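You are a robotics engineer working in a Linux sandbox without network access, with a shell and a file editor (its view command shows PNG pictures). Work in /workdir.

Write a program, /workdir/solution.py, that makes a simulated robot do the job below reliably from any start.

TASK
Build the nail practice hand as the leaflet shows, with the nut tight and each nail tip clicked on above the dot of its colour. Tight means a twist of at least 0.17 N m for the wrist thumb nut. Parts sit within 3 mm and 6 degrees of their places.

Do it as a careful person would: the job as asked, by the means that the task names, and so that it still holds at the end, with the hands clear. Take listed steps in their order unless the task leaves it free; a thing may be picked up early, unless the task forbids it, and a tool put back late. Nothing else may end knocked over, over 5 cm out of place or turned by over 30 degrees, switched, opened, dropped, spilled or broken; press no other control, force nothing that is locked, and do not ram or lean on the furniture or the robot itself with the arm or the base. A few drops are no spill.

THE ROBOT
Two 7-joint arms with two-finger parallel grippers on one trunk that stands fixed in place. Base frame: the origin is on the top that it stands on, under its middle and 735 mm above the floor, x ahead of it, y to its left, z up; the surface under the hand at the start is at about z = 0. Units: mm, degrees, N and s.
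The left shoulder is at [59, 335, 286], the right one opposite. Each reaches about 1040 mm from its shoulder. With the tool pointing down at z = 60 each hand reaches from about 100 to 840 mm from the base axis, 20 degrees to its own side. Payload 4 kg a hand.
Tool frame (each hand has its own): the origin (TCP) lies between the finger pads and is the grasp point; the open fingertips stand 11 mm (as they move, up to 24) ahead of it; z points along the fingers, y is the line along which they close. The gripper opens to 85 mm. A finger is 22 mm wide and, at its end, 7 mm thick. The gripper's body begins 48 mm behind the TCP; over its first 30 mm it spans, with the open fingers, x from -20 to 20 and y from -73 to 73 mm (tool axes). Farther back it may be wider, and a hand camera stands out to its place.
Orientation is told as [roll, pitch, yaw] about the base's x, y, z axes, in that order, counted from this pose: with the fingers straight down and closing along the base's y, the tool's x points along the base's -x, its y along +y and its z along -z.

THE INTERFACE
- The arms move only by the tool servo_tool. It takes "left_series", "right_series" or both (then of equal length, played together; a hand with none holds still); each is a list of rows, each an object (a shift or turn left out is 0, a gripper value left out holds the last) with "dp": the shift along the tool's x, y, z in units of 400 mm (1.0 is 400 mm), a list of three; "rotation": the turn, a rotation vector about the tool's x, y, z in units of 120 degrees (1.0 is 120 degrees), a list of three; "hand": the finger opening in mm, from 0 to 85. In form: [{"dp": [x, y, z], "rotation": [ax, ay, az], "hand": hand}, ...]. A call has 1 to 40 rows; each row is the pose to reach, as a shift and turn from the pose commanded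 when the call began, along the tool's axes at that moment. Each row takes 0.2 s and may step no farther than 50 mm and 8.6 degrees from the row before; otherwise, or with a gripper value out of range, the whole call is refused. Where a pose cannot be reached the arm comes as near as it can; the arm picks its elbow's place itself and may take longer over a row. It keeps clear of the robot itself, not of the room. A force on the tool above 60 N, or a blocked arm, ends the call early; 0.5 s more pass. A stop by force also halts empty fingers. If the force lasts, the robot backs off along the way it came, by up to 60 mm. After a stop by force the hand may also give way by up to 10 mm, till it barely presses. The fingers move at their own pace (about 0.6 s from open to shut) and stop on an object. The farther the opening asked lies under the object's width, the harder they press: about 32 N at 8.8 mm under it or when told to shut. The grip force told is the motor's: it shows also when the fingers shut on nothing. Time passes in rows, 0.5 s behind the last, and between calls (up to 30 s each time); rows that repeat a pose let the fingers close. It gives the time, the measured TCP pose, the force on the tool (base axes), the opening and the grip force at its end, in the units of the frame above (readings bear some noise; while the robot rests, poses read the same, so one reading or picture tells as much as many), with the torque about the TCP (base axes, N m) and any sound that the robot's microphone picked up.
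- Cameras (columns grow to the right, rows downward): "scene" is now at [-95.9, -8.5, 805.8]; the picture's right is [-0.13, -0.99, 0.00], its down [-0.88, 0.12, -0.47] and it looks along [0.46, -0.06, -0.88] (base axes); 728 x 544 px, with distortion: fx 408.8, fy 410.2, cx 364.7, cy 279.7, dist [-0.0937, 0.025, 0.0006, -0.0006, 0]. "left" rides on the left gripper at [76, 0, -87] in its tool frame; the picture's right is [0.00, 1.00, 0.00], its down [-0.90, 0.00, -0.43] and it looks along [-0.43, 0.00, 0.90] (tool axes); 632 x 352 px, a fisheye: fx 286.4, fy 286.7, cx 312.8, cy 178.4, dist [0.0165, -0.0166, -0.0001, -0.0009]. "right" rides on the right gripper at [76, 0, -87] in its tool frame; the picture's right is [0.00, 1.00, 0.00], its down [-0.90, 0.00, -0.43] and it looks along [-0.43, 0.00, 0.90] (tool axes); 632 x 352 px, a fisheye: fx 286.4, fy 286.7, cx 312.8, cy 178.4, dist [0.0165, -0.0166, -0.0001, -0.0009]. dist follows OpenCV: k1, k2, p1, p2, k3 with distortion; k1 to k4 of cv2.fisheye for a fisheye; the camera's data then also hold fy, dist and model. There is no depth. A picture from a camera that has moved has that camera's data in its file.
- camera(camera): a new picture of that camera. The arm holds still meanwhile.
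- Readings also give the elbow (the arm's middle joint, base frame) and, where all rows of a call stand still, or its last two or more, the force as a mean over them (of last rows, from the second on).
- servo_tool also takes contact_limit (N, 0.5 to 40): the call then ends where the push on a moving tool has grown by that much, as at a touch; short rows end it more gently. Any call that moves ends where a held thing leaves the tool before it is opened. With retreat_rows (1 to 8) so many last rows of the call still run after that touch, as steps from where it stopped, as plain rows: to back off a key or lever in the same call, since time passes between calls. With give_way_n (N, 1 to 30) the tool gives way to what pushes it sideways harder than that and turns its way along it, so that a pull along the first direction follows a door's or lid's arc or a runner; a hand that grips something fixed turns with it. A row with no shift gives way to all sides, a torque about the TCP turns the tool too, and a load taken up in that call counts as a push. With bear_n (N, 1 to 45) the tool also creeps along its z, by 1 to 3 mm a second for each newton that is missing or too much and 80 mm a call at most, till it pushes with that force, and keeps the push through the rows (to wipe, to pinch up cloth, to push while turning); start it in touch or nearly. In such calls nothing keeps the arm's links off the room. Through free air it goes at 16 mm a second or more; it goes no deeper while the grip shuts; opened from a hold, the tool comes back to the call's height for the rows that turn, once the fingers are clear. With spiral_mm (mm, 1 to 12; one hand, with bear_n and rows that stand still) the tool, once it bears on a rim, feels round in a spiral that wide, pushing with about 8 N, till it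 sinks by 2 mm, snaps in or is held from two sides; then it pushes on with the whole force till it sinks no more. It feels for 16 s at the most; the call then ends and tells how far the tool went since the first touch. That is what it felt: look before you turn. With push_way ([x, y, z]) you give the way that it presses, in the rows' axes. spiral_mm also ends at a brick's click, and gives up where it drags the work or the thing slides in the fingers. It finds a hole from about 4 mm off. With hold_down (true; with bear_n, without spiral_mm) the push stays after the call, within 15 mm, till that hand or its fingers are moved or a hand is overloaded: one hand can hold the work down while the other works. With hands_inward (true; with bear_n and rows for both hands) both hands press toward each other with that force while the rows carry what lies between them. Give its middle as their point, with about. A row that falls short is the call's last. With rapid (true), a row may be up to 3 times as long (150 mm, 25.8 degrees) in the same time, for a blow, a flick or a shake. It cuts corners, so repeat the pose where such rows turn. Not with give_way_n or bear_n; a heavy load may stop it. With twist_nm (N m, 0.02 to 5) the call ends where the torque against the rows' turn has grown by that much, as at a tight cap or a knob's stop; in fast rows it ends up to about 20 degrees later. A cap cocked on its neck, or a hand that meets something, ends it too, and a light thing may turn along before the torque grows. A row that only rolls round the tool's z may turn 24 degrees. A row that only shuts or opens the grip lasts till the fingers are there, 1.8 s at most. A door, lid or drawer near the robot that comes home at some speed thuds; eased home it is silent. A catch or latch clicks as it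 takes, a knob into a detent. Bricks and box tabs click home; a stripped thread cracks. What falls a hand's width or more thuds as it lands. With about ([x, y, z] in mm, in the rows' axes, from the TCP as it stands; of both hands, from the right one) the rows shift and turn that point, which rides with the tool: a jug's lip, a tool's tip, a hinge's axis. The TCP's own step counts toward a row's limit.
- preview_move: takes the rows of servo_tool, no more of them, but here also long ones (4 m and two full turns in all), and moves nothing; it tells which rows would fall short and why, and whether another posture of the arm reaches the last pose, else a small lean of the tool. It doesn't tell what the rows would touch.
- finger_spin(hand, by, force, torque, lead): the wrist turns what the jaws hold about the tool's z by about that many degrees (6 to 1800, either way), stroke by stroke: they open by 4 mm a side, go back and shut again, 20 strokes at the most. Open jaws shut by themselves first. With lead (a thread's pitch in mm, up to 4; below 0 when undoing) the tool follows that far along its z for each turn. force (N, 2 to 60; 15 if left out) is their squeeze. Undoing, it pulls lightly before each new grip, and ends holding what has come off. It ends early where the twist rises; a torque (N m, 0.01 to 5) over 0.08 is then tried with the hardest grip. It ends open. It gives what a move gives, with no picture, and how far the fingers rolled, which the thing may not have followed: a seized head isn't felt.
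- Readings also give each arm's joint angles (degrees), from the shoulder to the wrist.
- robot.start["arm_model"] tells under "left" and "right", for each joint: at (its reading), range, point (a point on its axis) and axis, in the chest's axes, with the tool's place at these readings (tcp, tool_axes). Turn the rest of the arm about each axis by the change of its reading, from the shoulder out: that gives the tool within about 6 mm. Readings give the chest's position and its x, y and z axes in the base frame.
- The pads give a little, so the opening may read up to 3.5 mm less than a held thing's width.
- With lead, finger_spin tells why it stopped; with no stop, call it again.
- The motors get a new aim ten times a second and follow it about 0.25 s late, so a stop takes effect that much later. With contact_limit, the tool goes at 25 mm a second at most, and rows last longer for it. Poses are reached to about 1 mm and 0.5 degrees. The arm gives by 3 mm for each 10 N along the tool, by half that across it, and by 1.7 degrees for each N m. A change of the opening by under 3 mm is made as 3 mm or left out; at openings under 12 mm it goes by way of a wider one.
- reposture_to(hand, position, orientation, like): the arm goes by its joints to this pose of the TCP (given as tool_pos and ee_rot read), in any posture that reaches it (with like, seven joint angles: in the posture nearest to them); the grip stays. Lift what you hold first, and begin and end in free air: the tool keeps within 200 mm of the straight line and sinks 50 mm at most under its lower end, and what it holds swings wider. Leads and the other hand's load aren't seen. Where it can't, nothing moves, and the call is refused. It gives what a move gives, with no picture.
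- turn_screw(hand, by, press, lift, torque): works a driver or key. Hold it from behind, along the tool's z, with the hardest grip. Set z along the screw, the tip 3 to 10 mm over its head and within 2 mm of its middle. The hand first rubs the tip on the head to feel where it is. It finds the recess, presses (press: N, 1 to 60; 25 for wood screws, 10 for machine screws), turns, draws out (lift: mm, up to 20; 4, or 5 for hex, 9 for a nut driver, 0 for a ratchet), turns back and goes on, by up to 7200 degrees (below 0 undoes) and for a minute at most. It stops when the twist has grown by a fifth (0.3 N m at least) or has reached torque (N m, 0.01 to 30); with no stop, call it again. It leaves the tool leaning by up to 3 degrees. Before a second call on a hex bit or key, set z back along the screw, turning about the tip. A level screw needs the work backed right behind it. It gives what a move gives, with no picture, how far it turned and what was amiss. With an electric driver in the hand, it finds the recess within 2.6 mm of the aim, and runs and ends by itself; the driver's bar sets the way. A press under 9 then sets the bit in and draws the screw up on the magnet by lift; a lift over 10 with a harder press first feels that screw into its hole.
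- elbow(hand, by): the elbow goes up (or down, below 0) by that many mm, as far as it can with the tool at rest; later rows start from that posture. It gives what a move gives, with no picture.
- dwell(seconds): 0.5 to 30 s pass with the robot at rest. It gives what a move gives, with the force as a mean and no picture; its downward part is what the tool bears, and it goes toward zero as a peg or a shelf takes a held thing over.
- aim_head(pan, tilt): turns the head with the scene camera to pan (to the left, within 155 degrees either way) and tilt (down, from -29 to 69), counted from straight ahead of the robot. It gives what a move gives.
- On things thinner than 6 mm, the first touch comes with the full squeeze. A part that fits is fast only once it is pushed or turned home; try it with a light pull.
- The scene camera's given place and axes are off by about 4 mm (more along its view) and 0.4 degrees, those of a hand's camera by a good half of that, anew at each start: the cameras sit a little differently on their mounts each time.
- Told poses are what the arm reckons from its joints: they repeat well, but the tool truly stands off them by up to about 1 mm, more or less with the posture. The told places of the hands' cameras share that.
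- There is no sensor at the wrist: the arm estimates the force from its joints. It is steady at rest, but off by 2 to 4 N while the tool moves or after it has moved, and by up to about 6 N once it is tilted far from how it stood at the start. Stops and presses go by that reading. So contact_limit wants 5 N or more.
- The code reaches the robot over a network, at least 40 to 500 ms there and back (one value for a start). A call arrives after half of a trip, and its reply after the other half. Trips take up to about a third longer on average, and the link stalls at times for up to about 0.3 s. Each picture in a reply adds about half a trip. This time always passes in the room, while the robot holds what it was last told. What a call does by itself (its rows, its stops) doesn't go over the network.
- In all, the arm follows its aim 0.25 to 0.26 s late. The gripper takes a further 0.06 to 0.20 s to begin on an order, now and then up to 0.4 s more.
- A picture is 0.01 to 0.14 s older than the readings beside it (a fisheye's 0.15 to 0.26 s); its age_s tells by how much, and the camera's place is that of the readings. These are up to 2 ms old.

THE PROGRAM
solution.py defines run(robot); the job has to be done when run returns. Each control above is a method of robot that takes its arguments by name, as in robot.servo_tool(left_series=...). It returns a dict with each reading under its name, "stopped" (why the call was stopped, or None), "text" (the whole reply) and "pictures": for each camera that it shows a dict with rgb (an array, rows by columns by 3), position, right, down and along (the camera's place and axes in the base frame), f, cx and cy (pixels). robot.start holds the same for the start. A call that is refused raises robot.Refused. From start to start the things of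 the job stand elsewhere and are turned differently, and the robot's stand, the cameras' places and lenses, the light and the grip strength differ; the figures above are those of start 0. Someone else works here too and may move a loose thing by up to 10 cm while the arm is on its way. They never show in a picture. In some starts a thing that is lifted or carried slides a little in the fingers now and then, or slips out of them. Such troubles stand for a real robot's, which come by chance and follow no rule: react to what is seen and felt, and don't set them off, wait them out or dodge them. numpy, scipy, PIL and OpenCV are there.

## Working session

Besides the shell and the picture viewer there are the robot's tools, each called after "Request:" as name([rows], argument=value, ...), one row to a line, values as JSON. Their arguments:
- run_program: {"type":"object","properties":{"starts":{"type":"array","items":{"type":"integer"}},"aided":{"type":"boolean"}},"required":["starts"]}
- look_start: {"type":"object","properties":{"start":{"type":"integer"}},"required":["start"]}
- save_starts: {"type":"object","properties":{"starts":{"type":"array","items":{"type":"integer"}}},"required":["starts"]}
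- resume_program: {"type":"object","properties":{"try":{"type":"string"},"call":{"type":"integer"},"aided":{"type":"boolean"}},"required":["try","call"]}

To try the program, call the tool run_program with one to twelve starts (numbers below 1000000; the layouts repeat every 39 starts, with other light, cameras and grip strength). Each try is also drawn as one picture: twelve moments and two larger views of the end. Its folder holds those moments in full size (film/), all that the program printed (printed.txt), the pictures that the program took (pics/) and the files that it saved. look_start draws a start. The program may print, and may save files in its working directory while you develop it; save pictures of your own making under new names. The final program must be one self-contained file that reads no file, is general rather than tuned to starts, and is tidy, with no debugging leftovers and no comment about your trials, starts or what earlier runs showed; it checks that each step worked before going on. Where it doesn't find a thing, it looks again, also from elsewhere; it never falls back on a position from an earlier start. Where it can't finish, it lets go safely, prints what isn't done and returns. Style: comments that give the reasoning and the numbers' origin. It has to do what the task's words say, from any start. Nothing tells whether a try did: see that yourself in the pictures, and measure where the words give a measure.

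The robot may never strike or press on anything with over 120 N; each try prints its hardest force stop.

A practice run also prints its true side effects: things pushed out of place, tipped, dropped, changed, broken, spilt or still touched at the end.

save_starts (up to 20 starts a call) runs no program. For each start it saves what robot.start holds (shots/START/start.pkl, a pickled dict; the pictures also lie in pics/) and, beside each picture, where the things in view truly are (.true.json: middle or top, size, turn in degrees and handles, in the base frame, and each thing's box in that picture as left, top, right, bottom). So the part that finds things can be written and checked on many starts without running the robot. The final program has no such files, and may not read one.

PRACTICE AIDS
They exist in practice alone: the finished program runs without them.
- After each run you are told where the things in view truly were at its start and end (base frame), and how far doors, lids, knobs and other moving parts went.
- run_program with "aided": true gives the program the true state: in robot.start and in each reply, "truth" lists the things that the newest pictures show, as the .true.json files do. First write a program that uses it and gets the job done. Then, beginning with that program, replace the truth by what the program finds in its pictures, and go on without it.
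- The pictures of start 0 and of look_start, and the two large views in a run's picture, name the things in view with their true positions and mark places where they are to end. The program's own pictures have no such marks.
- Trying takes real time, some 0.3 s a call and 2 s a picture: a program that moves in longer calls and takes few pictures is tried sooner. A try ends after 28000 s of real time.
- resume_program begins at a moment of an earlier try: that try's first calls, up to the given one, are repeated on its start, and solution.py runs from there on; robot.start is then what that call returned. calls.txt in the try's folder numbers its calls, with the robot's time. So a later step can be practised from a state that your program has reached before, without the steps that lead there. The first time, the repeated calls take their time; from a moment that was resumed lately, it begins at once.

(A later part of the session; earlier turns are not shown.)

```bash
cd /workdir; cat src/50_cell.py src/55_look.py src/60_grips.py
```

```text
# --------------------------------------------------------------------------
# What is known about the table
# --------------------------------------------------------------------------
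class Cell:
    def __init__(self, robot):
        self.robot, self.readings = robot, robot.start
        self.arms = [Arm(self, side) for side in SIDES]
        self.leaflet = self.rest = self.bounds = None
        self.trays, self.loose, self.stock_taken = [], [], False
        self.seats, self.built = [], []
        self.mirages = []  # sightings that a close look or the jaws have not borne out
        self.last_seen = {}  # where each kind of part went missing
        self.astray = set()  # kinds that were lifted and not set down properly: they may lie on top of anything
        self.taken_from = None  # where the part in hand was lying
        self.snaps = 0
        self.upset = False  # something has gone wrong, so things may not be where they were

    def call(self, name, **arguments):
        try:
            self.readings = getattr(self.robot, name)(**arguments)
        except self.robot.Refused as refusal:
            raise Trouble(f"{name} was refused: {refusal}") from None
        self.snaps += bool(re.search("heard:.*snap", self.readings["text"]))
        return self.readings

    def forget(self, part, mirage=False):
        self.loose.remove(part)
        self.last_seen[part.kind] = part.pose.p
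        self.mirages += [part] * mirage

    def wanted(self):
        """How many parts of each kind are still to go on."""
        return Counter(KIT) - Counter(seat.kind for seat in self.built)

    def other_than(self, arm):
        return self.arms[arm is self.arms[0]]

    def things(self, but=None):
        """(pose, solids) of all that lies on the table."""
        things = [(tray.pose, SHAPES["rim"]) for tray in self.trays]
        things += [(part.pose, SHAPES[part.kind]) for part in self.loose if part is not but]
        things += [(self.rest * part.pose, SHAPES[part.kind]) for part in self.built if part is not but]
        return things if but == "rest" else things + [(self.rest, SHAPES["rest"])]

    def ground(self, point):
        if outside(self.rest, REST_SIZE, point) < 0:
            return REST_TOP
        return TRAY_FLOOR if any(outside(tray.pose, TRAY_SIZE, point) < 0 for tray in self.trays) else 0.0

    def mark_bounds(self):
        """Furniture stands round the table. The room near the kit and the shoulders is known to be free."""
        slabs = [self.rest] + [tray.pose for tray in self.trays]
        corners = [pose.out(prism(oblong(0, 0, *TRAY_SIZE)[::5], 0, 0)) for pose in slabs]
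        spots = [circle(*p, 220, 8) for p in np.vstack(corners + [part.pose.p for part in self.loose])]
        spots += [circle(*shoulder_of(side), 90, 8) for side in SIDES]
        self.bounds = ConvexHull(np.vstack(spots)[:, :2]).equations

    def beyond_bounds(self, points):
        return (points[..., :2] @ self.bounds[:, :2].T + self.bounds[:, 2]).max(-1)

    def distance_to_room(self, points, side):
        """For the arm's bulk: table, walls, the head's mast, the other arm's post, leaflet and furniture."""
        distances = [points[:, 2] + 8, SIDE_LIMIT - np.abs(points[:, 1]), post_distance(points, (0, 0), 53, 62),
                     box_distance(points, (-60, -28, 60), (79, 28, 114)),
                     box_distance(points, (-150, -25, 100), (15, 25, 900)),
                     post_distance(points, shoulder_of(side)[:2] * (1, -1), 70, 400)]
        if self.leaflet is not None:
            distances.append(SHAPES["leaflet"][0].distance(self.leaflet.into(points)))
        if self.bounds is not None:
            distances.append(np.maximum(-self.beyond_bounds(points), points[:, 2] - FURNITURE_TOP))
        return np.min(distances, 0)

    def distance_to_work(self, points):
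        """From the room that the finished hand and its nut take up."""
        if self.rest is None:
            return np.full(len(points), np.inf)
        palm, stud = (self.rest * PALM_ON_REST).out([(0, 0, 0), (*PIN_HOLES[1], 0)])[:, :2]
        return np.minimum(post_distance(points, palm, 60, REST_TOP + BLOCK_TOP + BACK_TOP),
                          post_distance(points, stud, 13, STUD_TOP + 3))

    def passing_height(self, point):
        """Jaws and load travel at least so high: over the loose parts, and near the rest over its stud."""
        away = 0 if self.rest is None else outside(self.rest, REST_SIZE, point)
        return 6 + np.interp(away, [80, 160], [STUD_TOP, TRAY_FLOOR + PEG_TOP])

    def gap(self, points, but=None):
        """The least distance of the points from anything on the table, up to 10 mm."""
        least = 10.0
        for pose, solids in self.things(but):
            local = pose.into(points)
            low, high = local.min(0) - least, local.max(0) + least
            for solid in solids:
                if solid.planes is not None and (solid.low < high).all() and (solid.high > low).all():
                    least = min(least, solid.distance(local).min())
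        return least

    def photo(self, arm):
        data = self.robot.camera(camera=arm.side)["pictures"][arm.side]
        arm.glare += 0.2 * ((data["rgb"][:230, 100:-100, 1] >= 250).mean() - arm.glare)  # the part above the jaws
        blinds = [(each.pose, jaw_solids(each.opening)) for each in self.arms]
        blinds += [(self.leaflet, SHAPES["leaflet"]), (flat(0, 0, 0), SHAPES["robot"])]
        return Picture(data, arm.mount, blinds + ([(arm.pose * arm.held.pose, SHAPES[arm.held.kind])] if arm.held else []))

    def two_views(self, arm, hover, points, opening=None):
        """Pictures from straight above the points and then from `hover`: together they also tell heights."""
        heading, middle = toward(heading_and_lean(hover)[0]), points.mean(0)
        over = middle + heading * max(((points - middle) @ heading).max() - 18, 0)  # the picture ends soon on that side
        pictures = []
        for share, lift in itertools.product((1.0, 0.5), (0, 35)):
            above = hover.shifted(share * (over - hover.out(CAMERA_ON_TOOL)) * (1, 1, 0)).raised(lift)
            above = above.raised(max(self.passing_height(above.p) - arm.lowest(above, opening or arm.opening), 0))
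            if np.isfinite(arm.discomfort(above, opening or arm.opening)) and self.reach(arm, above, opening):
                pictures.append(self.photo(arm))
                break
        self.go(arm, hover, opening)
        return pictures + [self.photo(arm)]

    def masked(self, pictures, point, but):
        """The pictures without what the things round the point hide."""
        near = [(pose, solids) for pose, solids in self.things(but) if np.linalg.norm(pose.p - point) < 260]
        return [picture.behind(near) for picture in pictures]

    def measure(self, pictures, part, guess, spread, reach, **options):
        return fit(self.masked(pictures, guess.p, part), SHAPES[part.kind], guess, spread, reach, **options)

    def reach(self, arm, tool, opening=None):
        """Travel, with the other arm out of the way. Gives whether the arm got there."""
        self.other_than(arm).park()
        for _ in range(2):
            if arm.is_twisted:
                arm.park()
            arrived = arm.travel(tool, opening)
            if not arm.is_twisted:
                break
        return arrived

    def go(self, arm, tool, opening=None):
        if not self.reach(arm, tool, opening):
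            arm.setbacks.append(tool.R)
            raise Trouble(f"the {arm.side} arm finds no way to {tool.p.round()}")

    def viewpoint(self, arm, point, distance, headings):
        """(cost, tool pose) that shows the point from as straight above as the arm manages."""
        best = np.inf, None
        for heading, slant, off_tool in itertools.product(headings, (0, 15, -15, 30, 45, 55), (12, 25)):
            # The line of sight slants out from the vertical, and lies `off_tool` degrees off the tool's z.
            tool = tool_pose((0, 0, 0), heading, slant + off_tool)
            sight = np.sin(np.radians(slant)) * toward(heading) - np.cos(np.radians(slant)) * UP
            tool = tool.shifted(point - distance * sight - tool.out(CAMERA_ON_TOOL))
            cost = abs(slant) / 5 + abs(wrap(heading - heading_and_lean(arm.aim)[0])) / 120
            if cost < best[0] and arm.lowest(tool, WIDE_OPEN) > self.passing_height(tool.p) + 10:
                best = min(best, (cost + arm.discomfort(tool), tool), key=lambda pair: pair[0])
        return best

    def look_at(self, point, distance):
        """A picture of the point by the arm that gets there more easily; None if neither does."""
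        views = [(arm, *self.viewpoint(arm, point, distance, range(0, 360, 30))) for arm in self.arms]
        arm, _, tool = min(views, key=lambda view: view[1] + np.linalg.norm(view[0].pose.p - point) / 250)
        return self.photo(arm) if tool and self.reach(arm, tool, WIDE_OPEN) else None

    def check_rest(self, pictures):
        """Measure the rest. A view that shows little of it only confirms its place."""
        pictures = self.masked(pictures, self.rest.p, "rest")
        found = fit(pictures, SHAPES["rest"], self.rest, level_spread(3, 1.0, 1.5), reach=5)
        if found.match < 0.75:
            found = best_of([found, fit_near(pictures, SHAPES["rest"], self.rest)])
        print("  rest", show(found.pose), f"{found.match:.2f} {found.seen:.2f}", tru("practice hand rest", self.rest.p))  # DEV
        if found.match < 0.5:
            raise Trouble("the rest is not where it was")
        if found.match > 0.75 or differ(found.pose, self.rest, 5, 2):
            self.rest = levelled(found.pose, 0)
        return found

    def confirm_rest(self, pictures):
        """The rest's pose as these pictures have it, provided that the plans made for it still hold."""
        before, found = self.rest, self.check_rest(pictures)
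        if differ(self.rest, before, 12, 5):
            raise Trouble("the rest has been moved")
        return found.pose


# --------------------------------------------------------------------------
# Looking round: the head's camera finds the large things, the hands' cameras the parts
# --------------------------------------------------------------------------
HEAD_AIMS = [(25, 58), (-25, 58), (0, 45), (0, 66)]  # pan and tilt, where the first picture doesn't do


def scene_pictures(cell):
    yield Picture(cell.robot.camera(camera="scene")["pictures"]["scene"])
    if cell.rest is None:  # the arms hid other things when they stood at their start
        yield Picture(cell.robot.start["pictures"]["scene"])
    for pan, tilt in HEAD_AIMS:
        cell.call("aim_head", pan=pan, tilt=tilt)
        yield Picture(cell.robot.camera(camera="scene")["pictures"]["scene"])


def survey(cell):
    """Find leaflet, rest and trays, with the arms standing aside."""
    for arm in cell.arms:
        arm.park()
    built = [Solid(seat.pose.out(solid.points), solid.tint, solid.weight)
             for seat in cell.built if seat.kind not in TIPS for solid in SHAPES[seat.kind]]
    leaflet, best = (0.0, None), {}
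    for picture in scene_pictures(cell):
        leaflet = max(leaflet, find_leaflet(picture), key=lambda found: found[0])
        picture = picture.behind([(leaflet[1], SHAPES["leaflet"])] if leaflet[0] > 0.8 else [])
        rest = best_of([find_rest(picture, SHAPES["rest"] + built), *best.get("rest", [])])
        best = {kind: [best_of([found, *best.get(kind, [])])]
                for kind, found in {"rest": rest, **find_trays(picture, rest.pose)}.items()}
        print("survey", round(leaflet[0], 2), {k: (show(v[0].pose), round(v[0].match, 2)) for k, v in best.items()})  # DEV
        # Wrong finds score under 0.7 for the leaflet and about 0.5 for the others.
        if leaflet[0] > 0.8 and rest.match > 0.7 and all(found.match > 0.58 for found, in best.values()):
            break
    if leaflet[0] < 0.6 or min(found.match for found, in best.values()) < 0.45:
        raise Trouble("the leaflet, the rest or a tray is not to be seen")
    cell.leaflet, rough = leaflet[1], {kind: levelled(found.pose, 0) for kind, (found,) in best.items()}
    rest = rough.pop("rest")
    # This camera is good to 20 mm only, so what the hands' cameras have measured stands unless it has moved.
    if cell.rest is None or differ(cell.rest, rest, 22, 5):
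        cell.rest = rest
    known = {tray.kind: tray for tray in cell.trays if not differ(tray.pose, rough[tray.kind], 30, 180)}
    cell.trays = [known.get(kind, Part(kind, pose, score=0.0)) for kind, pose in rough.items()]
    cell.mark_bounds()


def calibrate(cell, arm):
    """Find how a hand camera sits: the rest has to come out at one place from all round. Gives the pictures."""
    outward, views = bearing(cell.rest.p - shoulder_of(arm.side)), []
    for turn in (-110, -40, 40, 110):
        headings = outward + turn + np.array([0, -15, 15])
        tool = cell.viewpoint(arm, cell.rest.out((0, -25, REST_TOP)), 215, headings)[1]
        if tool and cell.reach(arm, tool, WIDE_OPEN):
            views.append(cell.check_rest([cell.photo(arm)]))
    sets = [found.edges[0] for found in views if not differ(found.pose, cell.rest, 12, 2)]
    if len(views) < 2:  # out of this arm's reach, which then has little use for its camera
        return []
    if len(sets) < 2:
        raise Trouble("the rest has been moved")
    # The plate's edge is blurred by its shadow, so the dots count more.
    weights = np.concatenate([edges.weights * np.where(edges.pieces == 0, 0.3, 1) for edges in sets])

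    def rest_at(x):
        return cell.rest.nudged(np.r_[x[6:8], 0, 0, 0, x[8]])

    def misses(x):  # the mounts are off by about 2 mm and 0.2 degrees, and each posture by 0.4 mm
        found = []
        for edges, shift in zip(sets, x[9:].reshape(-1, 3)):
            edges.picture.remount(x[:6])
            found.append(edges.misses(rest_at(x).shifted(shift)))
        return np.r_[np.concatenate(found) * np.sqrt(weights) / 0.5, x[:3] / 2, x[3:6] / 0.2, x[9:] / 0.4]

    x = least_squares(misses, np.zeros(9 + 3 * len(sets)), loss="soft_l1", x_scale=0.1).x
    arm.mount, cell.rest = x[:6], rest_at(x)
    print("mount", arm.side, len(sets), x[:9].round(2))  # DEV
    return [edges.picture for edges in sets]


def read_dots(cell, pictures):
    """The kind of tip for each digit. Each colour is there once, which settles red against pink."""
    gaps = []
    for *_, dot in DIGITS:
        points = cell.rest.out(circle(*dot, REST_TOP, 1.8, 8))
        colours = [picture.colours(picture.pixels(points)[None])[0] for picture in pictures
                   if picture.behind([(cell.rest, SHAPES["rest"])]).shows(points, margin=0.5).all()]
        if not colours:
            raise Trouble("a dot on the rest is not to be seen")
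        gaps.append(colour_gaps(np.median(np.vstack(colours), 0)))
    print("dots", [{k: round(float(v), 1) for k, v in g.items() if v < 2} for g in gaps])  # DEV
    return min(itertools.permutations(TIPS), key=lambda kinds: sum(gap[kind] ** 2 for gap, kind in zip(gaps, kinds)))


def take_stock(cell, picture, but=None):
    """Bring the trays and the list of loose parts up to date with a hand camera's picture."""
    for tray in cell.trays:  # its score is how much of its outline the best view so far has matched
        if in_good_view(picture, tray.pose.out(footprint(tray.kind))).mean() > max(tray.score, 0.3):
            found = fit_near([picture], SHAPES[tray.kind], tray.pose)
            print("  tray", tray.kind, show(found.pose), f"{found.match:.2f} {found.seen:.2f}", tru("palm parts tray" if tray.kind[:4] == "gree" else "finger parts tray", tray.pose.p))  # DEV
            if found.match > 0.55 and found.match * found.seen > tray.score:
                tray.pose, tray.score = levelled(found.pose, 0), found.match * found.seen
    picture = picture.behind([(cell.rest, SHAPES["rest"][1:])]
                             + [(cell.rest * seat.pose, SHAPES[seat.kind]) for seat in cell.built])
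    seen = [part for part in find_parts(picture, cell.ground, cell.wanted()) if cell.beyond_bounds(part.pose.p) < 0
            and sum(mirage.kind == part.kind and not differ(mirage.pose, part.pose, 5, 180) for mirage in cell.mirages) < 2]
    others = [part for part in cell.loose if part is not but]
    # A part is gone where the picture would surely show it; where it is seen anew, the new sighting counts.
    unseen = [part for part in others if not in_good_view(picture, part.pose.out(footprint(part.kind)), 300).all()
              or fit([picture], SHAPES[part.kind], part.pose, level_spread(2, 1, 3)).match > least_match(part.kind, 0) - 0.1]
    cell.last_seen.update({part.kind: part.pose.p for part in others})
    cell.loose = apart([but] * (but is not None) + sorted(seen + unseen, key=lambda part: -part.score - 0.1 * (part in seen)))
    cell.mark_bounds()
    print("  stock", [(part.kind, part.pose.p[:2].round().tolist(), round(float(part.score), 2)) for part in seen], "dropped", [part.kind for part in others if not any(q.kind == part.kind for q in cell.loose)])  # DEV


def glance(cell, point, distance):
    """Take stock round a point. Gives the picture, or None if no arm gets a view."""
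    picture = cell.look_at(point, distance)
    if picture:
        take_stock(cell, picture)
    return picture


def search(cell, kinds, distances):
    """Look over the table until parts of all these kinds are known, from each distance in turn.

    It begins where a part was seen last, or else at the tray that it belongs in.
    """
    grid = np.array([(x, y, 0.0) for x in range(0, 1100, 30) for y in range(-600, 800, 30)])
    grid = grid[(cell.beyond_bounds(grid) < -40) & (SHAPES["leaflet"][0].distance(cell.leaflet.into(grid + UP)) > 10)
                & np.all([solid.distance(grid + UP) > 10 for solid in SHAPES["robot"]], 0)]
    for distance in distances:
        unseen = grid
        while len(unseen):
            missing = list(Counter(kinds) - Counter(part.kind for part in cell.loose))
            if not missing:
                return
            centre = cell.last_seen.get(missing[0], cell.trays[missing[0] not in (*LARGE, "nut")].pose.p)
            odds, spans = 1 / (1 + (np.linalg.norm(unseen - centre, axis=1) / 120) ** 4), cdist(unseen, unseen)
            best = np.argmax(np.maximum(1 - spans / (0.5 * distance), 0) @ odds)
            print("search", missing, distance, unseen[best], len(unseen))  # DEV
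            picture = glance(cell, unseen[best], distance)
            done = spans[best] < 0.2 * distance  # this much has had the best view that there is
            if picture:  # farther out a point counts as seen with room for a part round it
                room = circle(0, 0, 0, 15 + np.ptp(points_of(missing[0])[:, 1]) / 4, 4)
                done |= np.all([in_good_view(picture, unseen + shift, 1.35 * distance) for shift in room], 0)
            unseen = unseen[~done]


# --------------------------------------------------------------------------
# Ways to hold the parts: pinched, pressed from above to slide them, or clamped between both hands
# --------------------------------------------------------------------------
@dataclass(eq=False)
class Hold:
    arm: Arm
    tool: Pose  # in the part's frame
    width: float  # between the jaws
    cost: float
    mounts: bool = True  # else it is good only for setting the part down elsewhere


@dataclass
class Pinch:
    spot: tuple  # between the jaws, in the part's frame
    across: float  # direction in which the jaws close
    width: float
    low: float  # the jaws touch from this height over the part's underside ...
    high: float  # ... up to this one
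    lean: float  # the most that the tool may lean
    cost: float = 0.0

    def tool(self, heading, lean):
        """The tool in the part's frame, with the touching piece of the pads centred on the spot."""
        tool = tool_pose((0, 0, 0), self.across + heading, lean)
        pad = tool.out([(x, 0, fingertip_reach(self.width) - z) for x in range(-11, 12, 2) for z in range(0, 30, 2)])
        rise = self.low - pad[:, 2].min()
        middle = pad[pad[:, 2] + rise <= self.high].mean(0)
        return tool.shifted((self.spot[0] - middle[0], self.spot[1] - middle[1], rise))


def waist_of(kind):
    """Where a finger is highest and has room for the jaws: between the palm and the cradle."""
    return 0.0, ring_of(kind)[1] - 0.45 * FINGER_SIZES[kind][0]


# The higher pinches clear a tray's rim. The back has none: it is wider than the jaws open,
# and they squeeze it out where it tapers.
PINCHES = {
    "palm": [Pinch((-10.4, -16.0), 0, 75.5, LEDGE + 2, BLOCK_TOP, 30)],  # the block, in front of the thumb's peg
    "back": [],
    "nut": [Pinch((0, 0), across, 24.5, low, 14.0, 60, low - 3) for across in range(0, 180, 30) for low in (3.0, 6.5)],
    **{kind: [Pinch(waist_of(kind), 0, width, 3.0, 13.0, 40), Pinch(waist_of(kind), 0, width, 6.5, 13.0, 20, 4)]
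       for kind, (_, width) in FINGER_SIZES.items()},
    **{kind: [Pinch((0, 1.0), 0, 14.3, 0.7, 5.0, 40)] for kind in TIPS},
}
# Spot on the top, opening of the jaws (wide apart they also turn the part), most lean.
PRESSES = {
    "palm": ((-8, 14, BLOCK_TOP), 56.0, 60), "back": ((0, -3, BACK_TOP), 70.0, 60), "nut": ((0, 0, 14.0), 0.0, 60),
    **{kind: ((*waist_of(kind), 16.0), 0.0, 40) for kind in FINGER_SIZES},
    **{kind: ((0, 0, 8.0), 0.0, 40) for kind in TIPS},
}
# Direction, and offset from the middle, of the lines along which the back has opposite sides within 10 degrees.
CLAMP_LINES = [(0, 0), (170, 0), (160, 0), (110, -3), (100, 0), (90, 3), (80, 6), (70, 8), (60, 12)]
CLAMP_OPENING, CLAMP_PLAY = 16.0, 7.0
# (lean toward the back, roll along its edge): with more, a jaw's corner would ride over the 12 mm edge.
CLAMP_SLANTS = [(lean, side * roll) for lean, rolls in ((0, (8, 14, 20)), (5, (14,)), (10, (8,)), (15, (4,)))
                for roll in rolls for side in (1, -1)] + [(0, 0), (10, 0), (20, 0)]
LEANS = (0, 10, -10, 20, -20, 30, -30, 40, 50, 58)


def pinches(cell, kind):
    """The nut is spun about the tool's own axis, and a tip pushed straight home: a leaning hold won't mount them."""
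    most = 0 if kind == "nut" else 20 if kind in TIPS else 90
    return [Hold(arm, pinch.tool(heading, lean), pinch.width, pinch.cost + abs(lean) / 5, abs(lean) <= most)
            for pinch in PINCHES[kind] for heading in (90, -90) for lean in LEANS if abs(lean) <= pinch.lean
            for arm in cell.arms]


def turning_pinches(cell):
    """Holds on a tip that lies on its dome, leaning as far as the gripper's bulk allows."""
    pinch = replace(PINCHES[TIPS[0]][0], high=8.0)
    return [Hold(arm, pinch.tool(heading, 65), pinch.width, 0.0) for heading in (90, -90) for arm in cell.arms]


def presses(cell, kind):
    spot, opening, most = PRESSES[kind]
    holds = []
    for heading, lean in itertools.product(range(0, 360, 15), [lean for lean in LEANS if abs(lean) <= most]):
        tool = tool_pose((0, 0, 0), heading, lean)
        jaws = tool.out(jaw_points(opening))
        touch = jaws[jaws[:, 2] < jaws[:, 2].min() + 0.1].mean(0)
        holds += [Hold(arm, tool.shifted(spot - touch), opening, abs(lean) / 5) for arm in cell.arms]
    return holds


def clamps(arm, direction, offset):
    """Holds on one edge of the back: both jaws of a hand touch it with their sides, like a V block."""
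    sides, out = ConvexHull(HAND_OUTLINE).equations, toward(direction)
    ahead = sides[sides[:, :2] @ out[:2] > 1e-6]
    starts = [(0, -3, 0) + (offset + way * (CLAMP_OPENING + JAW_THICK) / 2) * toward(direction + 90) for way in (-1, 1)]
    ends = np.array([p - out * np.max((ahead[:, :2] @ p[:2] + ahead[:, 2]) / (ahead[:, :2] @ out[:2])) for p in starts])
    normal, holds = bearing(ends[1] - ends[0]) - 90, []
    for (lean, roll), camera_in in itertools.product(CLAMP_SLANTS, (True, False)):
        tool = tool_pose((0, 0, 0), normal + 180, lean) if camera_in else tool_pose((0, 0, 0), normal, -lean)
        tool = tool.nudged(np.r_[0, 0, 0, roll * toward(normal)])
        jaws = tool.out(jaw_points(CLAMP_OPENING))
        touch = tool.out((-JAW_WIDTH / 2 * (-1) ** camera_in, 0, fingertip_reach(CLAMP_OPENING)))
        shift = (ends.mean(0) - touch) * (1, 1, 0) + (1.0 - jaws[:, 2].min()) * UP
        holds.append(Hold(arm, tool.shifted(shift), CLAMP_OPENING, lean / 10 + abs(roll) / 4, camera_in))
    return holds


def jaw_gap(cell, part, tool, width, play):
    """Between other things and the jaws, from `play` wider than their hold to closed on it."""
    return cell.gap(tool.out(np.vstack([jaw_points(min(width + play, WIDE_OPEN)), jaw_points(width)])), but=part)


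def usable(cell, part, pose, holds, play=6.0, margin=1.0):
    """The holds that an arm can take or leave with the part at this pose, easiest first."""
    found = []
    for hold in holds:
        tool, opening = pose * hold.tool, min(hold.width + 2 * play, WIDE_OPEN)
        cost = hold.arm.discomfort(tool, opening)
        if np.isfinite(cost):
            cost = max(cost, hold.arm.discomfort(tool.raised(45), opening))
        if np.isfinite(cost) and jaw_gap(cell, part, tool, hold.width, play) > margin:
            found.append(replace(hold, cost=hold.cost + cost))
    return sorted(found, key=lambda hold: hold.cost)
```

```bash
cd /workdir; cat src/65_plan.py src/70_skills.py
```

```text
# --------------------------------------------------------------------------
# Planning: how a part gets to its seat, and where it has to lie first if it can't go straight there
# --------------------------------------------------------------------------
CARRY_HEIGHT = STUD_TOP + 8  # of a part's underside over the rest
SPARE = 4.0  # more margin asked of a place that a part is moved to, since it won't get there exactly


@dataclass
class Move:
    how: str  # "mount", "carry" or "slide"
    part: Part
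    holds: list
    goal: Pose = None


def effort(start, goal):
    """Of moving a part about, in the units of an arm's discomfort."""
    return np.linalg.norm(goal.p - start.p) / 30 + abs(wrap(goal.yaw - start.yaw)) / 20


def cheapest(start, poses, cost_of, enough=12):
    """The best of the `enough` nearest poses that have a finite cost, or None."""
    costs = ((effort(start, pose) + cost_of(pose), pose) for pose in sorted(poses, key=lambda p: effort(start, p)))
    found = itertools.islice((pair for pair in costs if np.isfinite(pair[0])), enough)
    return min(found, key=lambda pair: pair[0], default=(np.inf, None))[1]


def carry_poses(start, seat):
    """Of the back, from where it lies to over its seat."""
    lifted, over = (pose.raised(CARRY_HEIGHT - pose.p[2]) for pose in (start, seat))
    return [lifted] + between(lifted, over, 40.0)


def clamp_pairs(cell, part, seat):
    """(lead, mate) for all the ways that both hands fit round the back on its seat. The lead's camera is over it."""
    balls, pairs = gripper_balls(CLAMP_OPENING), []
    for (direction, offset), arms in itertools.product(CLAMP_LINES, (cell.arms, cell.arms[::-1])):
        ends = clamps(arms[0], direction, offset), clamps(arms[1], direction + 180, -offset)
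        ends = [[(hold, np.c_[hold.tool.out(balls[:, :3]), balls[:, 3]])
                 for hold in usable(cell, part, seat.raised(6), holds, play=0)] for holds in ends]
        pairs += [(a, b) if a.mounts else (b, a) for (a, a_balls), (b, b_balls) in itertools.product(*ends)
                  if (a.mounts or b.mounts) and balls_gap(a_balls, b_balls) > 8]
    return pairs


def both_reach(pose, lead, mate):
    tool = pose * mate.tool
    if np.isinf(mate.arm.discomfort(tool, mate.width)):
        return False
    beside = mate.arm.bulk(tool, best_posture(mate.arm.side, tool)[2], mate.width)
    return np.isfinite(lead.arm.discomfort(pose * lead.tool, lead.width, beside=beside))


class Errand:
    """The ways to bring one loose part to its seat (a pose in the rest's frame)."""

    def __init__(self, cell, part, seat):
        self.cell, self.part, self.seat, self.outline = cell, part, cell.rest * seat, footprint(part.kind)
        self.pinches = pinches(cell, part.kind)
        self.mounting = usable(cell, part, self.seat, [hold for hold in self.pinches if hold.mounts], margin=0.3)
        if part.overturned:  # then it has to be turned over first, and not to reach its seat
            self.mounting = turning_pinches(cell)
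        self.pairs = clamp_pairs(cell, part, self.seat) if part.kind == "back" else []
        self.wrists = np.array([[wrist_of(hold.tool) for hold in pair] for pair in self.pairs])
        self.shoulders = np.array([[shoulder_of(hold.arm.side) for hold in pair] for pair in self.pairs])
        self.pair_costs = np.array([lead.cost + mate.cost for lead, mate in self.pairs])

    def next_move(self, margin):
        """What to do next, with the jaws `margin` clear of other things; None if there is no way."""
        holds = self.direct(self.part.pose, margin)[1]
        if holds:
            return Move("mount", self.part, holds)
        return self.stopover(margin) or self.slide(margin + SPARE) or self.slide(margin + 1)

    def direct(self, pose, margin):
        """(cost, holds) for taking the part from this pose straight to its seat."""
        if self.pairs:
            return self.two_handed(pose, margin)
        holds = usable(self.cell, self.part, pose, self.mounting, margin=margin)[:1]
        return (holds[0].cost if holds else np.inf), holds

    def two_handed(self, pose, margin):
        spans = np.linalg.norm(pose.out(self.wrists) - self.shoulders, axis=-1).max(1)
        costs = np.where(spans < FARTHEST - 2 * margin, self.pair_costs + np.maximum(spans - 680, 0) / 6, np.inf)
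        fits = functools.cache(lambda hold: usable(self.cell, self.part, pose, [hold], 0, margin + 3))
        ready = (k for k in np.argsort(costs)[:np.isfinite(costs).sum()] if all(map(fits, self.pairs[k])))
        for k in itertools.islice(ready, 40):
            if all(both_reach(step, *self.pairs[k]) for step in [pose, self.seat] + carry_poses(pose, self.seat)):
                return costs[k], list(self.pairs[k])
        return np.inf, []

    def room(self, pose):
        return self.cell.gap(pose.out(self.outline), but=self.part)

    def stopover(self, margin, away_from=None):
        """Set the part down in a tray so that it can go straight on from there."""
        cell, part = self.cell, self.part
        holds = usable(cell, part, part.pose, self.pinches, margin=margin)[:8]

        def holds_at(pose):
            return usable(cell, part, pose, holds, play=12, margin=margin + SPARE)

        def cost_of(pose):
            found = self.room(pose) > 6 and holds_at(pose)
            return found[0].cost + self.direct(pose, margin + SPARE)[0] if found else np.inf

        spots = [tray.pose * flat(x, y, TRAY_FLOOR, yaw) for tray in cell.trays
                 for x in range(-90, 91, 30) for y in range(-75, 76, 30) for yaw in range(0, 360, 30)]
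        spots = [spot for spot in spots if away_from is None or np.linalg.norm(spot.p - away_from) > 280]
        goal = holds and cheapest(part.pose, spots, cost_of, enough=40)
        return Move("carry", part, holds_at(goal)[:1], goal) if goal else None

    def slide(self, margin):
        """Slide the part in a straight line toward the nearest pose that it can be taken from."""
        cell, part, start, large = self.cell, self.part, self.part.pose, self.part.kind in LARGE
        least = min(self.room(start) - 0.5, 3.0)

        def cost_of(pose):
            if cell.ground(pose.p) != cell.ground(start.p) or self.room(pose) < 3:
                return np.inf
            if large:
                cost = self.direct(pose, margin)[0]
            else:  # a stopover can follow
                cost = min((hold.cost for hold in usable(cell, part, pose, self.pinches, 10, margin)), default=np.inf)
            free = np.isfinite(cost) and all(self.room(step) > least for step in between(start, pose, 8.0, 6.0))
            return cost if free else np.inf

        shifts, turns = (range(-208, 209, 13), range(-150, 151, 15)) if large else (range(-60, 61, 6), [0])
        goal = cheapest(start, [start.nudged(np.array([x, y, 0, 0, 0, turn]))
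                                for x in shifts for y in shifts for turn in turns if x or y or turn], cost_of)
        if goal is None:
            return None
        # No one press may reach all the way; then take the one that gets farthest.
        holds, move = usable(cell, part, start, presses(cell, part.kind), play=0, margin=0.5), None
        steps = between(start, goal, 10.0, 5.0)
        for step in steps:
            holds = [replace(hold, cost=hold.cost + cost / len(steps)) for hold in holds
                     if np.isfinite(cost := hold.arm.discomfort(step * hold.tool, hold.width))]
            if holds:
                move = Move("slide", part, [min(holds, key=lambda hold: hold.cost)], step)
        return move


# --------------------------------------------------------------------------
# Handling the loose parts
# --------------------------------------------------------------------------
HOVER = 40.0  # over a hold: the pads clear the parts, and the camera still sees them large


def measure_lying(cell, part, pictures):
    """Measure a loose part from close by; what turns out to be something else is struck off the list."""
    guess = levelled(part.pose, cell.ground(part.pose.p))
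    pictures = cell.masked(pictures, guess.p, part)
    found = fit_lying(pictures, part.kind, guess)
    if part.kind in TIPS and part.either_way:
        turned = fit_lying(pictures, part.kind, levelled(found.pose, guess.p[2]) * HALF_TURN)
        print(f"  ways {merit(found):.3f} {merit(turned):.3f}")  # DEV
        found = turned if merit(turned) > merit(found) + 0.02 else found
    print("  located", part.kind, show(found.pose), f"{found.match:.2f} {found.seen:.2f} {found.scatter:.2f}", tru(part.kind, part.pose.p))  # DEV
    if found.match < least_match(part.kind, 0) - 0.15:
        cell.forget(part, mirage=True)
        raise Outdated(f"the {part.kind} is not where it was")
    part.pose = flat(*found.pose.p, guess.yaw if part.kind == "nut" else found.pose.yaw)  # the nut is round
    part.score = found.match
    clear = [picture for picture in pictures if picture.shows(part.pose.out(footprint(part.kind))).all()]
    if part.kind in TIPS and clear:
        gaps = colour_gaps(tip_colour(clear[0], part.pose))
        likeliest = min((kind for kind in TIPS if kind in cell.wanted()), key=gaps.get)
        print("  colour", {k: round(float(v), 1) for k, v in gaps.items() if v < 2})  # DEV
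        if gaps[likeliest] < gaps[part.kind] - 0.5:
            part.kind = likeliest
            raise Outdated(f"seen from close by, this is the {likeliest}")
        was_overturned, lying = part.overturned, levelled(part.pose, guess.p[2])
        part.overturned = any(shows_socket(picture, part.kind, lying) for picture in clear)
        if part.overturned:
            part.pose = lying
        if part.overturned != was_overturned:
            raise Outdated(f"the {part.kind} lies the other way up")


def locate(cell, part, hold, opening):
    """Measure a loose part and what lies round it, and end hovering over the hold."""
    planned = part.pose
    pictures = cell.two_views(hold.arm, (planned * hold.tool).raised(HOVER), planned.out(points_of(part.kind)), opening)
    take_stock(cell, pictures[0], but=part)
    measure_lying(cell, part, pictures)
    if differ(planned, part.pose, 4, 8):
        raise Outdated(f"the {part.kind} lies otherwise than planned for")


def lower(arm, goal, limit=8.0):
    """Go down to the goal till something is met. Gives the height left to go."""
    if arm.aim.p[2] - goal.p[2] > 22:
        arm.line(goal.raised(16), contact_limit=limit + 6, step=20.0)
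    if arm.pose.p[2] - goal.p[2] < 22:
        arm.line(goal, step=4.0, rest=1, contact_limit=limit)
    return arm.pose.p[2] - goal.p[2]


def withdraw(arm, height=HOVER):
    arm.line(arm.pose.raised(height), rest=1, step=15.0)


def roomy_opening(cell, part, pose, hold):
    """As wide as the things round the part allow."""
    play = next((play for play in (14, 10) if jaw_gap(cell, part, pose * hold.tool, hold.width, play) > 1.5), 6)
    return min(hold.width + play, WIDE_OPEN)


def grasp(cell, part, hold):
    """Close the jaws on a loose part, measure how it sits between them, and lift it."""
    arm = hold.arm
    arm.follow([arm.aim] * 3, opening=max(hold.width - 15, 0), pressing=True)  # 9 mm under it gives the full grip
    if abs(arm.opening - hold.width) > 2.5:
        cell.forget(part, mirage=True)
        raise Trouble(f"the jaws closed to {arm.opening} mm on the {part.kind}")
    # Closing shifts and turns the part only toward the middle between the jaws.
    found = cell.measure([cell.photo(arm)], part, part.pose, [0.5, 2, 0.05, 0.05, 0.05, 4], 3, axes=turn_z(arm.pose.yaw))
    print("  gripped", arm.opening, arm.reading("gripper_force"), part.pose.step_to(found.pose), f"{found.match:.2f}")  # DEV
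    cell.forget(part)
    arm.held, arm.grip, part.pose = part, arm.opening, arm.pose.inverse() * found.pose
    arm.line(arm.aim.raised(HOVER), step=12.0)


def pick(cell, part, hold):
    """Take a part from where it lies."""
    arm = hold.arm
    locate(cell, part, hold, roomy_opening(cell, part, part.pose, hold))
    if not usable(cell, part, part.pose, [hold], margin=0.2):
        raise Outdated(f"there is no room for the jaws beside the {part.kind}")
    arm.set_jaws(roomy_opening(cell, part, part.pose, hold))
    tool = part.pose * hold.tool
    if lower(arm, tool) > 1.5:
        raise Trouble(f"the jaws don't get down beside the {part.kind}")
    print("  at grip", tool.step_to(arm.pose), arm.force)  # DEV
    if part.kind in TIPS:  # pictures tell its height to a millimetre only, a touch on the ground to a third of that
        arm.line(tool.raised(-3.5), step=2.0, rest=1, pressing=True)
        rise = (arm.lowest(arm.pose, arm.opening) - part.pose.p[2]) * UP
        print("  ground", rise[2].round(1), arm.force, round(part.pose.p[2], 1))  # DEV
        part.pose = part.pose.shifted(rise)
        arm.line(tool.shifted(rise), rest=2, pressing=True)
    cell.taken_from = part.pose
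    grasp(cell, part, hold)


def in_hand(arm, picture):
    """Measure the held part anew: it may have slid along the pads, or swung between them. Gives the match."""
    part, solids = arm.held, SHAPES[arm.held.kind]
    picture, guess, axes = picture.without(solids), arm.pose * part.pose, turn_z(arm.pose.yaw)
    # A tip shifts by a millimetre or so as it is lifted, and is too small for a picture to tell its height and pitch.
    creep, swing = (2.0, 0.1) if part.kind in TIPS else (0.4, 1.0)
    found = fit([picture], solids, guess, [creep, 0.6, 0.2 * swing, 0.5, swing, 1], reach=2, axes=axes)
    slid = fit([picture], solids, guess, [5, 1, 2 * swing, 1, 8 * swing, 2], reach=8, axes=axes)
    slid = fit([picture], solids, slid.pose, [2, 1, swing, 1, 4 * swing, 1], reach=2.5, axes=axes)
    for f in (found, slid): d = guess.step_to(f.pose); print("  in hand", d[:3] @ axes, d[3:] @ axes, f"{f.match:.2f} {f.seen:.2f} {f.scatter:.2f}", show(f.pose), tru(part.kind, guess.p))  # DEV
    if slid.match > found.match + 0.12:
        found = slid
    part.pose = arm.pose.inverse() * found.pose
    return found.match


def let_go(arm, play):
    """Take off any push, then open the jaws a little. Gives the part, with its pose in the base frame."""
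    part, tool = arm.held, arm.pose
    if np.linalg.norm(arm.aim.p - tool.p) > 2:
        arm.line(tool, rest=1, pressing=True)
    arm.held, part.pose = None, tool * part.pose
    arm.follow([tool] * 3, opening=min(arm.grip + play, WIDE_OPEN), pressing=True)
    return part


def put_down(cell, arm, pose):
    cell.go(arm, pose.raised(HOVER) * arm.held.pose.inverse())
    in_hand(arm, cell.photo(arm))
    lower(arm, pose.raised(-1.5) * arm.held.pose.inverse(), limit=6.0)
    part = let_go(arm, 8.0)
    part.pose = levelled(part.pose, pose.p[2])
    cell.loose.append(part)
    withdraw(arm)


def turn_over(cell, arm):
    """Lean the tool the other way and let go. Turned by 115 degrees, the tip topples from its end onto its underside."""
    def cost_of(tool):
        landing, camera = circle(*tool.p[:2], TRAY_FLOOR + 4, 30), circle(*tool.out(CAMERA_ON_TOOL)[:2], TRAY_RIM + 2, 35)
        if cell.gap(np.vstack([landing, camera])) < 1.5:
            return np.inf
        return arm.discomfort(tool, 25.0) + np.linalg.norm(tool.p - arm.pose.p) / 30

    tools = [tool_pose(tray.pose.out((x, y, 0)), heading, -50) for tray in cell.trays
             for x in (-60, 0, 60) for y in (-50, 0, 50) for heading in range(0, 360, 30)]
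    tool = min((tool.raised(TRAY_FLOOR + 4 - arm.lowest(tool, arm.grip)) for tool in tools), key=cost_of)
    if np.isinf(cost_of(tool)):
        raise Trouble(f"there is no room to turn the {arm.held.kind} over")
    cell.go(arm, tool.raised(HOVER))
    lower(arm, tool)
    part = let_go(arm, 5.0)
    cell.last_seen[part.kind] = part.pose.p
    withdraw(arm)


def push(cell, arm, unloaded, force, most=np.inf):
    """Push straight down till the force is reached, a snap is heard, or the tool has sunk by `most`."""
    snaps, start = cell.snaps, arm.pose
    for _ in range(14):
        load = arm.force - unloaded
        if cell.snaps > snaps or load[2] > force - 2 or start.p[2] - arm.pose.p[2] > most:
            break
        # The arm gives 3.3 N a mm at most. It also bends sideways under load, which would jam a fit if not followed.
        shift = np.r_[0.2 * load[:2], -np.clip((force - load[2]) / 3.3, 1.5, 4)]
        arm.line(arm.aim.shifted(shift), step=1.5, rest=2, pressing=True)
        print("  push", arm.pose.p, arm.force - unloaded, cell.snaps - snaps)  # DEV


def slide(cell, part, hold, goal):
    """Slide a part by pressing on it: the pads hold on it better than it does on the ground."""
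    arm = hold.arm
    locate(cell, part, hold, hold.width)
    start, top, goal = part.pose, part.pose * hold.tool, levelled(goal, part.pose.p[2])
    if lower(arm, top.raised(3)) > 2:
        raise Trouble(f"the jaws meet something over the {part.kind}")
    unloaded = arm.force
    arm.line(top.raised(-3 if part.kind in TIPS else -4), step=2.0, rest=2, pressing=True)  # the arm gives: some 5 N
    path = between(start, goal, 6.0, 2.0)
    if part.kind in LARGE:
        push(cell, arm, unloaded, 12.0)  # so that its own weight adds little to its friction
        if abs(wrap(goal.yaw - start.yaw)) > 0.3 * np.linalg.norm(goal.p - start.p):
            # On the spot the ground resists a turn more than the pads can, but hardly while the part goes in circles.
            path = [pose.shifted(np.clip(cell.gap(pose.out(footprint(part.kind)), but=part) - 2, 0, 7) * toward(45 * k))
                    for k, pose in enumerate(path)]
    print("  pressed", top.step_to(arm.pose), arm.force - unloaded)  # DEV
    pressed = start.inverse() * arm.aim
    rows = [pose * pressed for pose in path + [goal] * 3]
    for k in range(0, len(rows), 40):
        if arm.follow(rows[k:k + 40], pressing=True):
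            break
    print("  slid", start.step_to(goal), arm.force - unloaded)  # DEV
    withdraw(arm)
    part.pose = goal
    cell.forget(part)  # it may have lagged behind
    glance(cell, goal.p, 220)
    print("  now", show(goal), tru(part.kind, goal.p))  # DEV


class Clamp:
    """The back between both hands. `frame` is the pose that they are told to hold it at."""

    def __init__(self, cell, part, holds):
        self.cell, self.part, self.holds, self.frame = cell, part, holds, part.pose
        self.arms = [hold.arm for hold in holds]
        middles = [hold.tool.out((0, 0, fingertip_reach(hold.width))) * (1, 1, 0) for hold in holds]
        inward = (middles[1] - middles[0]) / np.linalg.norm(middles[1] - middles[0])
        self.inward, self.gap = [inward, -inward], CLAMP_PLAY
        self.unloaded = None  # the force readings before the hands close in

    def tools(self, frame, gap):
        return [frame * hold.tool.shifted(-gap * way) for hold, way in zip(self.holds, self.inward)]

    def move(self, frame, gap=None, step=12.0, **options):
        frames = between(self.frame, frame, step, 3.0)
        stages = list(zip(frames, np.linspace(self.gap, self.gap if gap is None else gap, len(frames) + 1)[1:]))
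        for k in range(0, len(stages), 30):
            self.frame, self.gap = stages[k:k + 30][-1]
            rows = [self.tools(*stage) for stage in stages[k:k + 30]] + [self.tools(self.frame, self.gap)] * 3
            series = {f"{arm.side}_series": arm.rows(poses) for arm, poses in zip(self.arms, zip(*rows))}
            stopped = self.cell.call("servo_tool", **series, **options)["stopped"]
            for arm, tool in zip(self.arms, rows[-1]):
                arm.aim = arm.pose if stopped else tool
            if stopped:
                raise Trouble(f"the hands were stopped round the back: {stopped}")
        print("  clamp", show(frame), round(self.gap, 1), *[(arm.aim.step_to(arm.pose), arm.force) for arm in self.arms])  # DEV

    def squeeze(self):
        return np.mean([(unloaded - arm.force) @ (self.frame.R @ way)
                        for arm, unloaded, way in zip(self.arms, self.unloaded, self.inward)])

    def take(self):
        (lead, mate), cell, part = self.arms, self.cell, self.part
        locate(cell, part, self.holds[0], CLAMP_OPENING)
        if not all(usable(cell, part, part.pose, [hold], play=0, margin=2.0) for hold in self.holds):
            raise Outdated("there is no room for the jaws beside the back")
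        self.frame = part.pose.raised(HOVER)
        near, far = self.tools(self.frame, self.gap)
        lead.line(near)
        if not mate.travel(self.tools(self.frame.raised(25), 30.0)[1], CLAMP_OPENING):
            raise Trouble(f"the {mate.side} arm finds no way to the back")
        mate.line(far)
        self.move(part.pose.raised(14))
        self.move(part.pose, step=4.0, contact_limit=10)
        self.unloaded = [arm.force for arm in self.arms]
        for gap in (-3.0, -6.0, -8.0, -10.0):  # the arms give by about half a millimetre a newton
            self.move(self.frame, gap=gap)
            print("  squeeze", round(self.squeeze(), 1))  # DEV
            if self.squeeze() > 13:
                break
        found = cell.measure([cell.photo(lead)], part, part.pose, level_spread(2, height=0.05, turn=3), reach=4)
        print("  clamped", part.pose.step_to(found.pose), f"{found.match:.2f} {found.seen:.2f}")  # DEV
        if self.squeeze() < 6 or found.match < 0.45:
            self.open()
            raise Trouble("the hands get no hold of the back")
        cell.forget(part)
        lead.held, lead.grip, part.pose = part, 0.0, lead.pose.inverse() * found.pose

    def carry(self, goal):
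        """To over the goal, by way of the carrying height."""
        path = carry_poses(self.frame, goal)
        self.move(path[0])
        self.sight()
        self.move(path[-1])

    def sight(self):
        """(true pose of the back, picture)."""
        lead, solids = self.arms[0], SHAPES["back"]
        picture, guess = self.cell.photo(lead), lead.pose * self.part.pose
        found = fit([picture.without(solids)], solids, guess, [2, 2, 2, 2, 2, 2], reach=5)
        print("  back", guess.step_to(found.pose), f"{found.match:.2f} {found.seen:.2f} squeeze {self.squeeze():.0f}", show(found.pose), tru("back", found.pose.p))  # DEV
        if found.match < 0.4 or found.pose.tilt > 12:
            raise Trouble("the back has slipped between the hands")
        self.part.pose = lead.pose.inverse() * found.pose
        return found.pose, picture

    def put_back(self, place):
        path = carry_poses(self.frame, place)
        try:
            for pose in (path[0], path[-1], place.raised(3)):
                self.move(pose)
        finally:
            self.open()

    def open(self):
        self.arms[0].held = None
        self.move(self.frame, gap=CLAMP_PLAY)
        self.move(self.frame.raised(50))
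```

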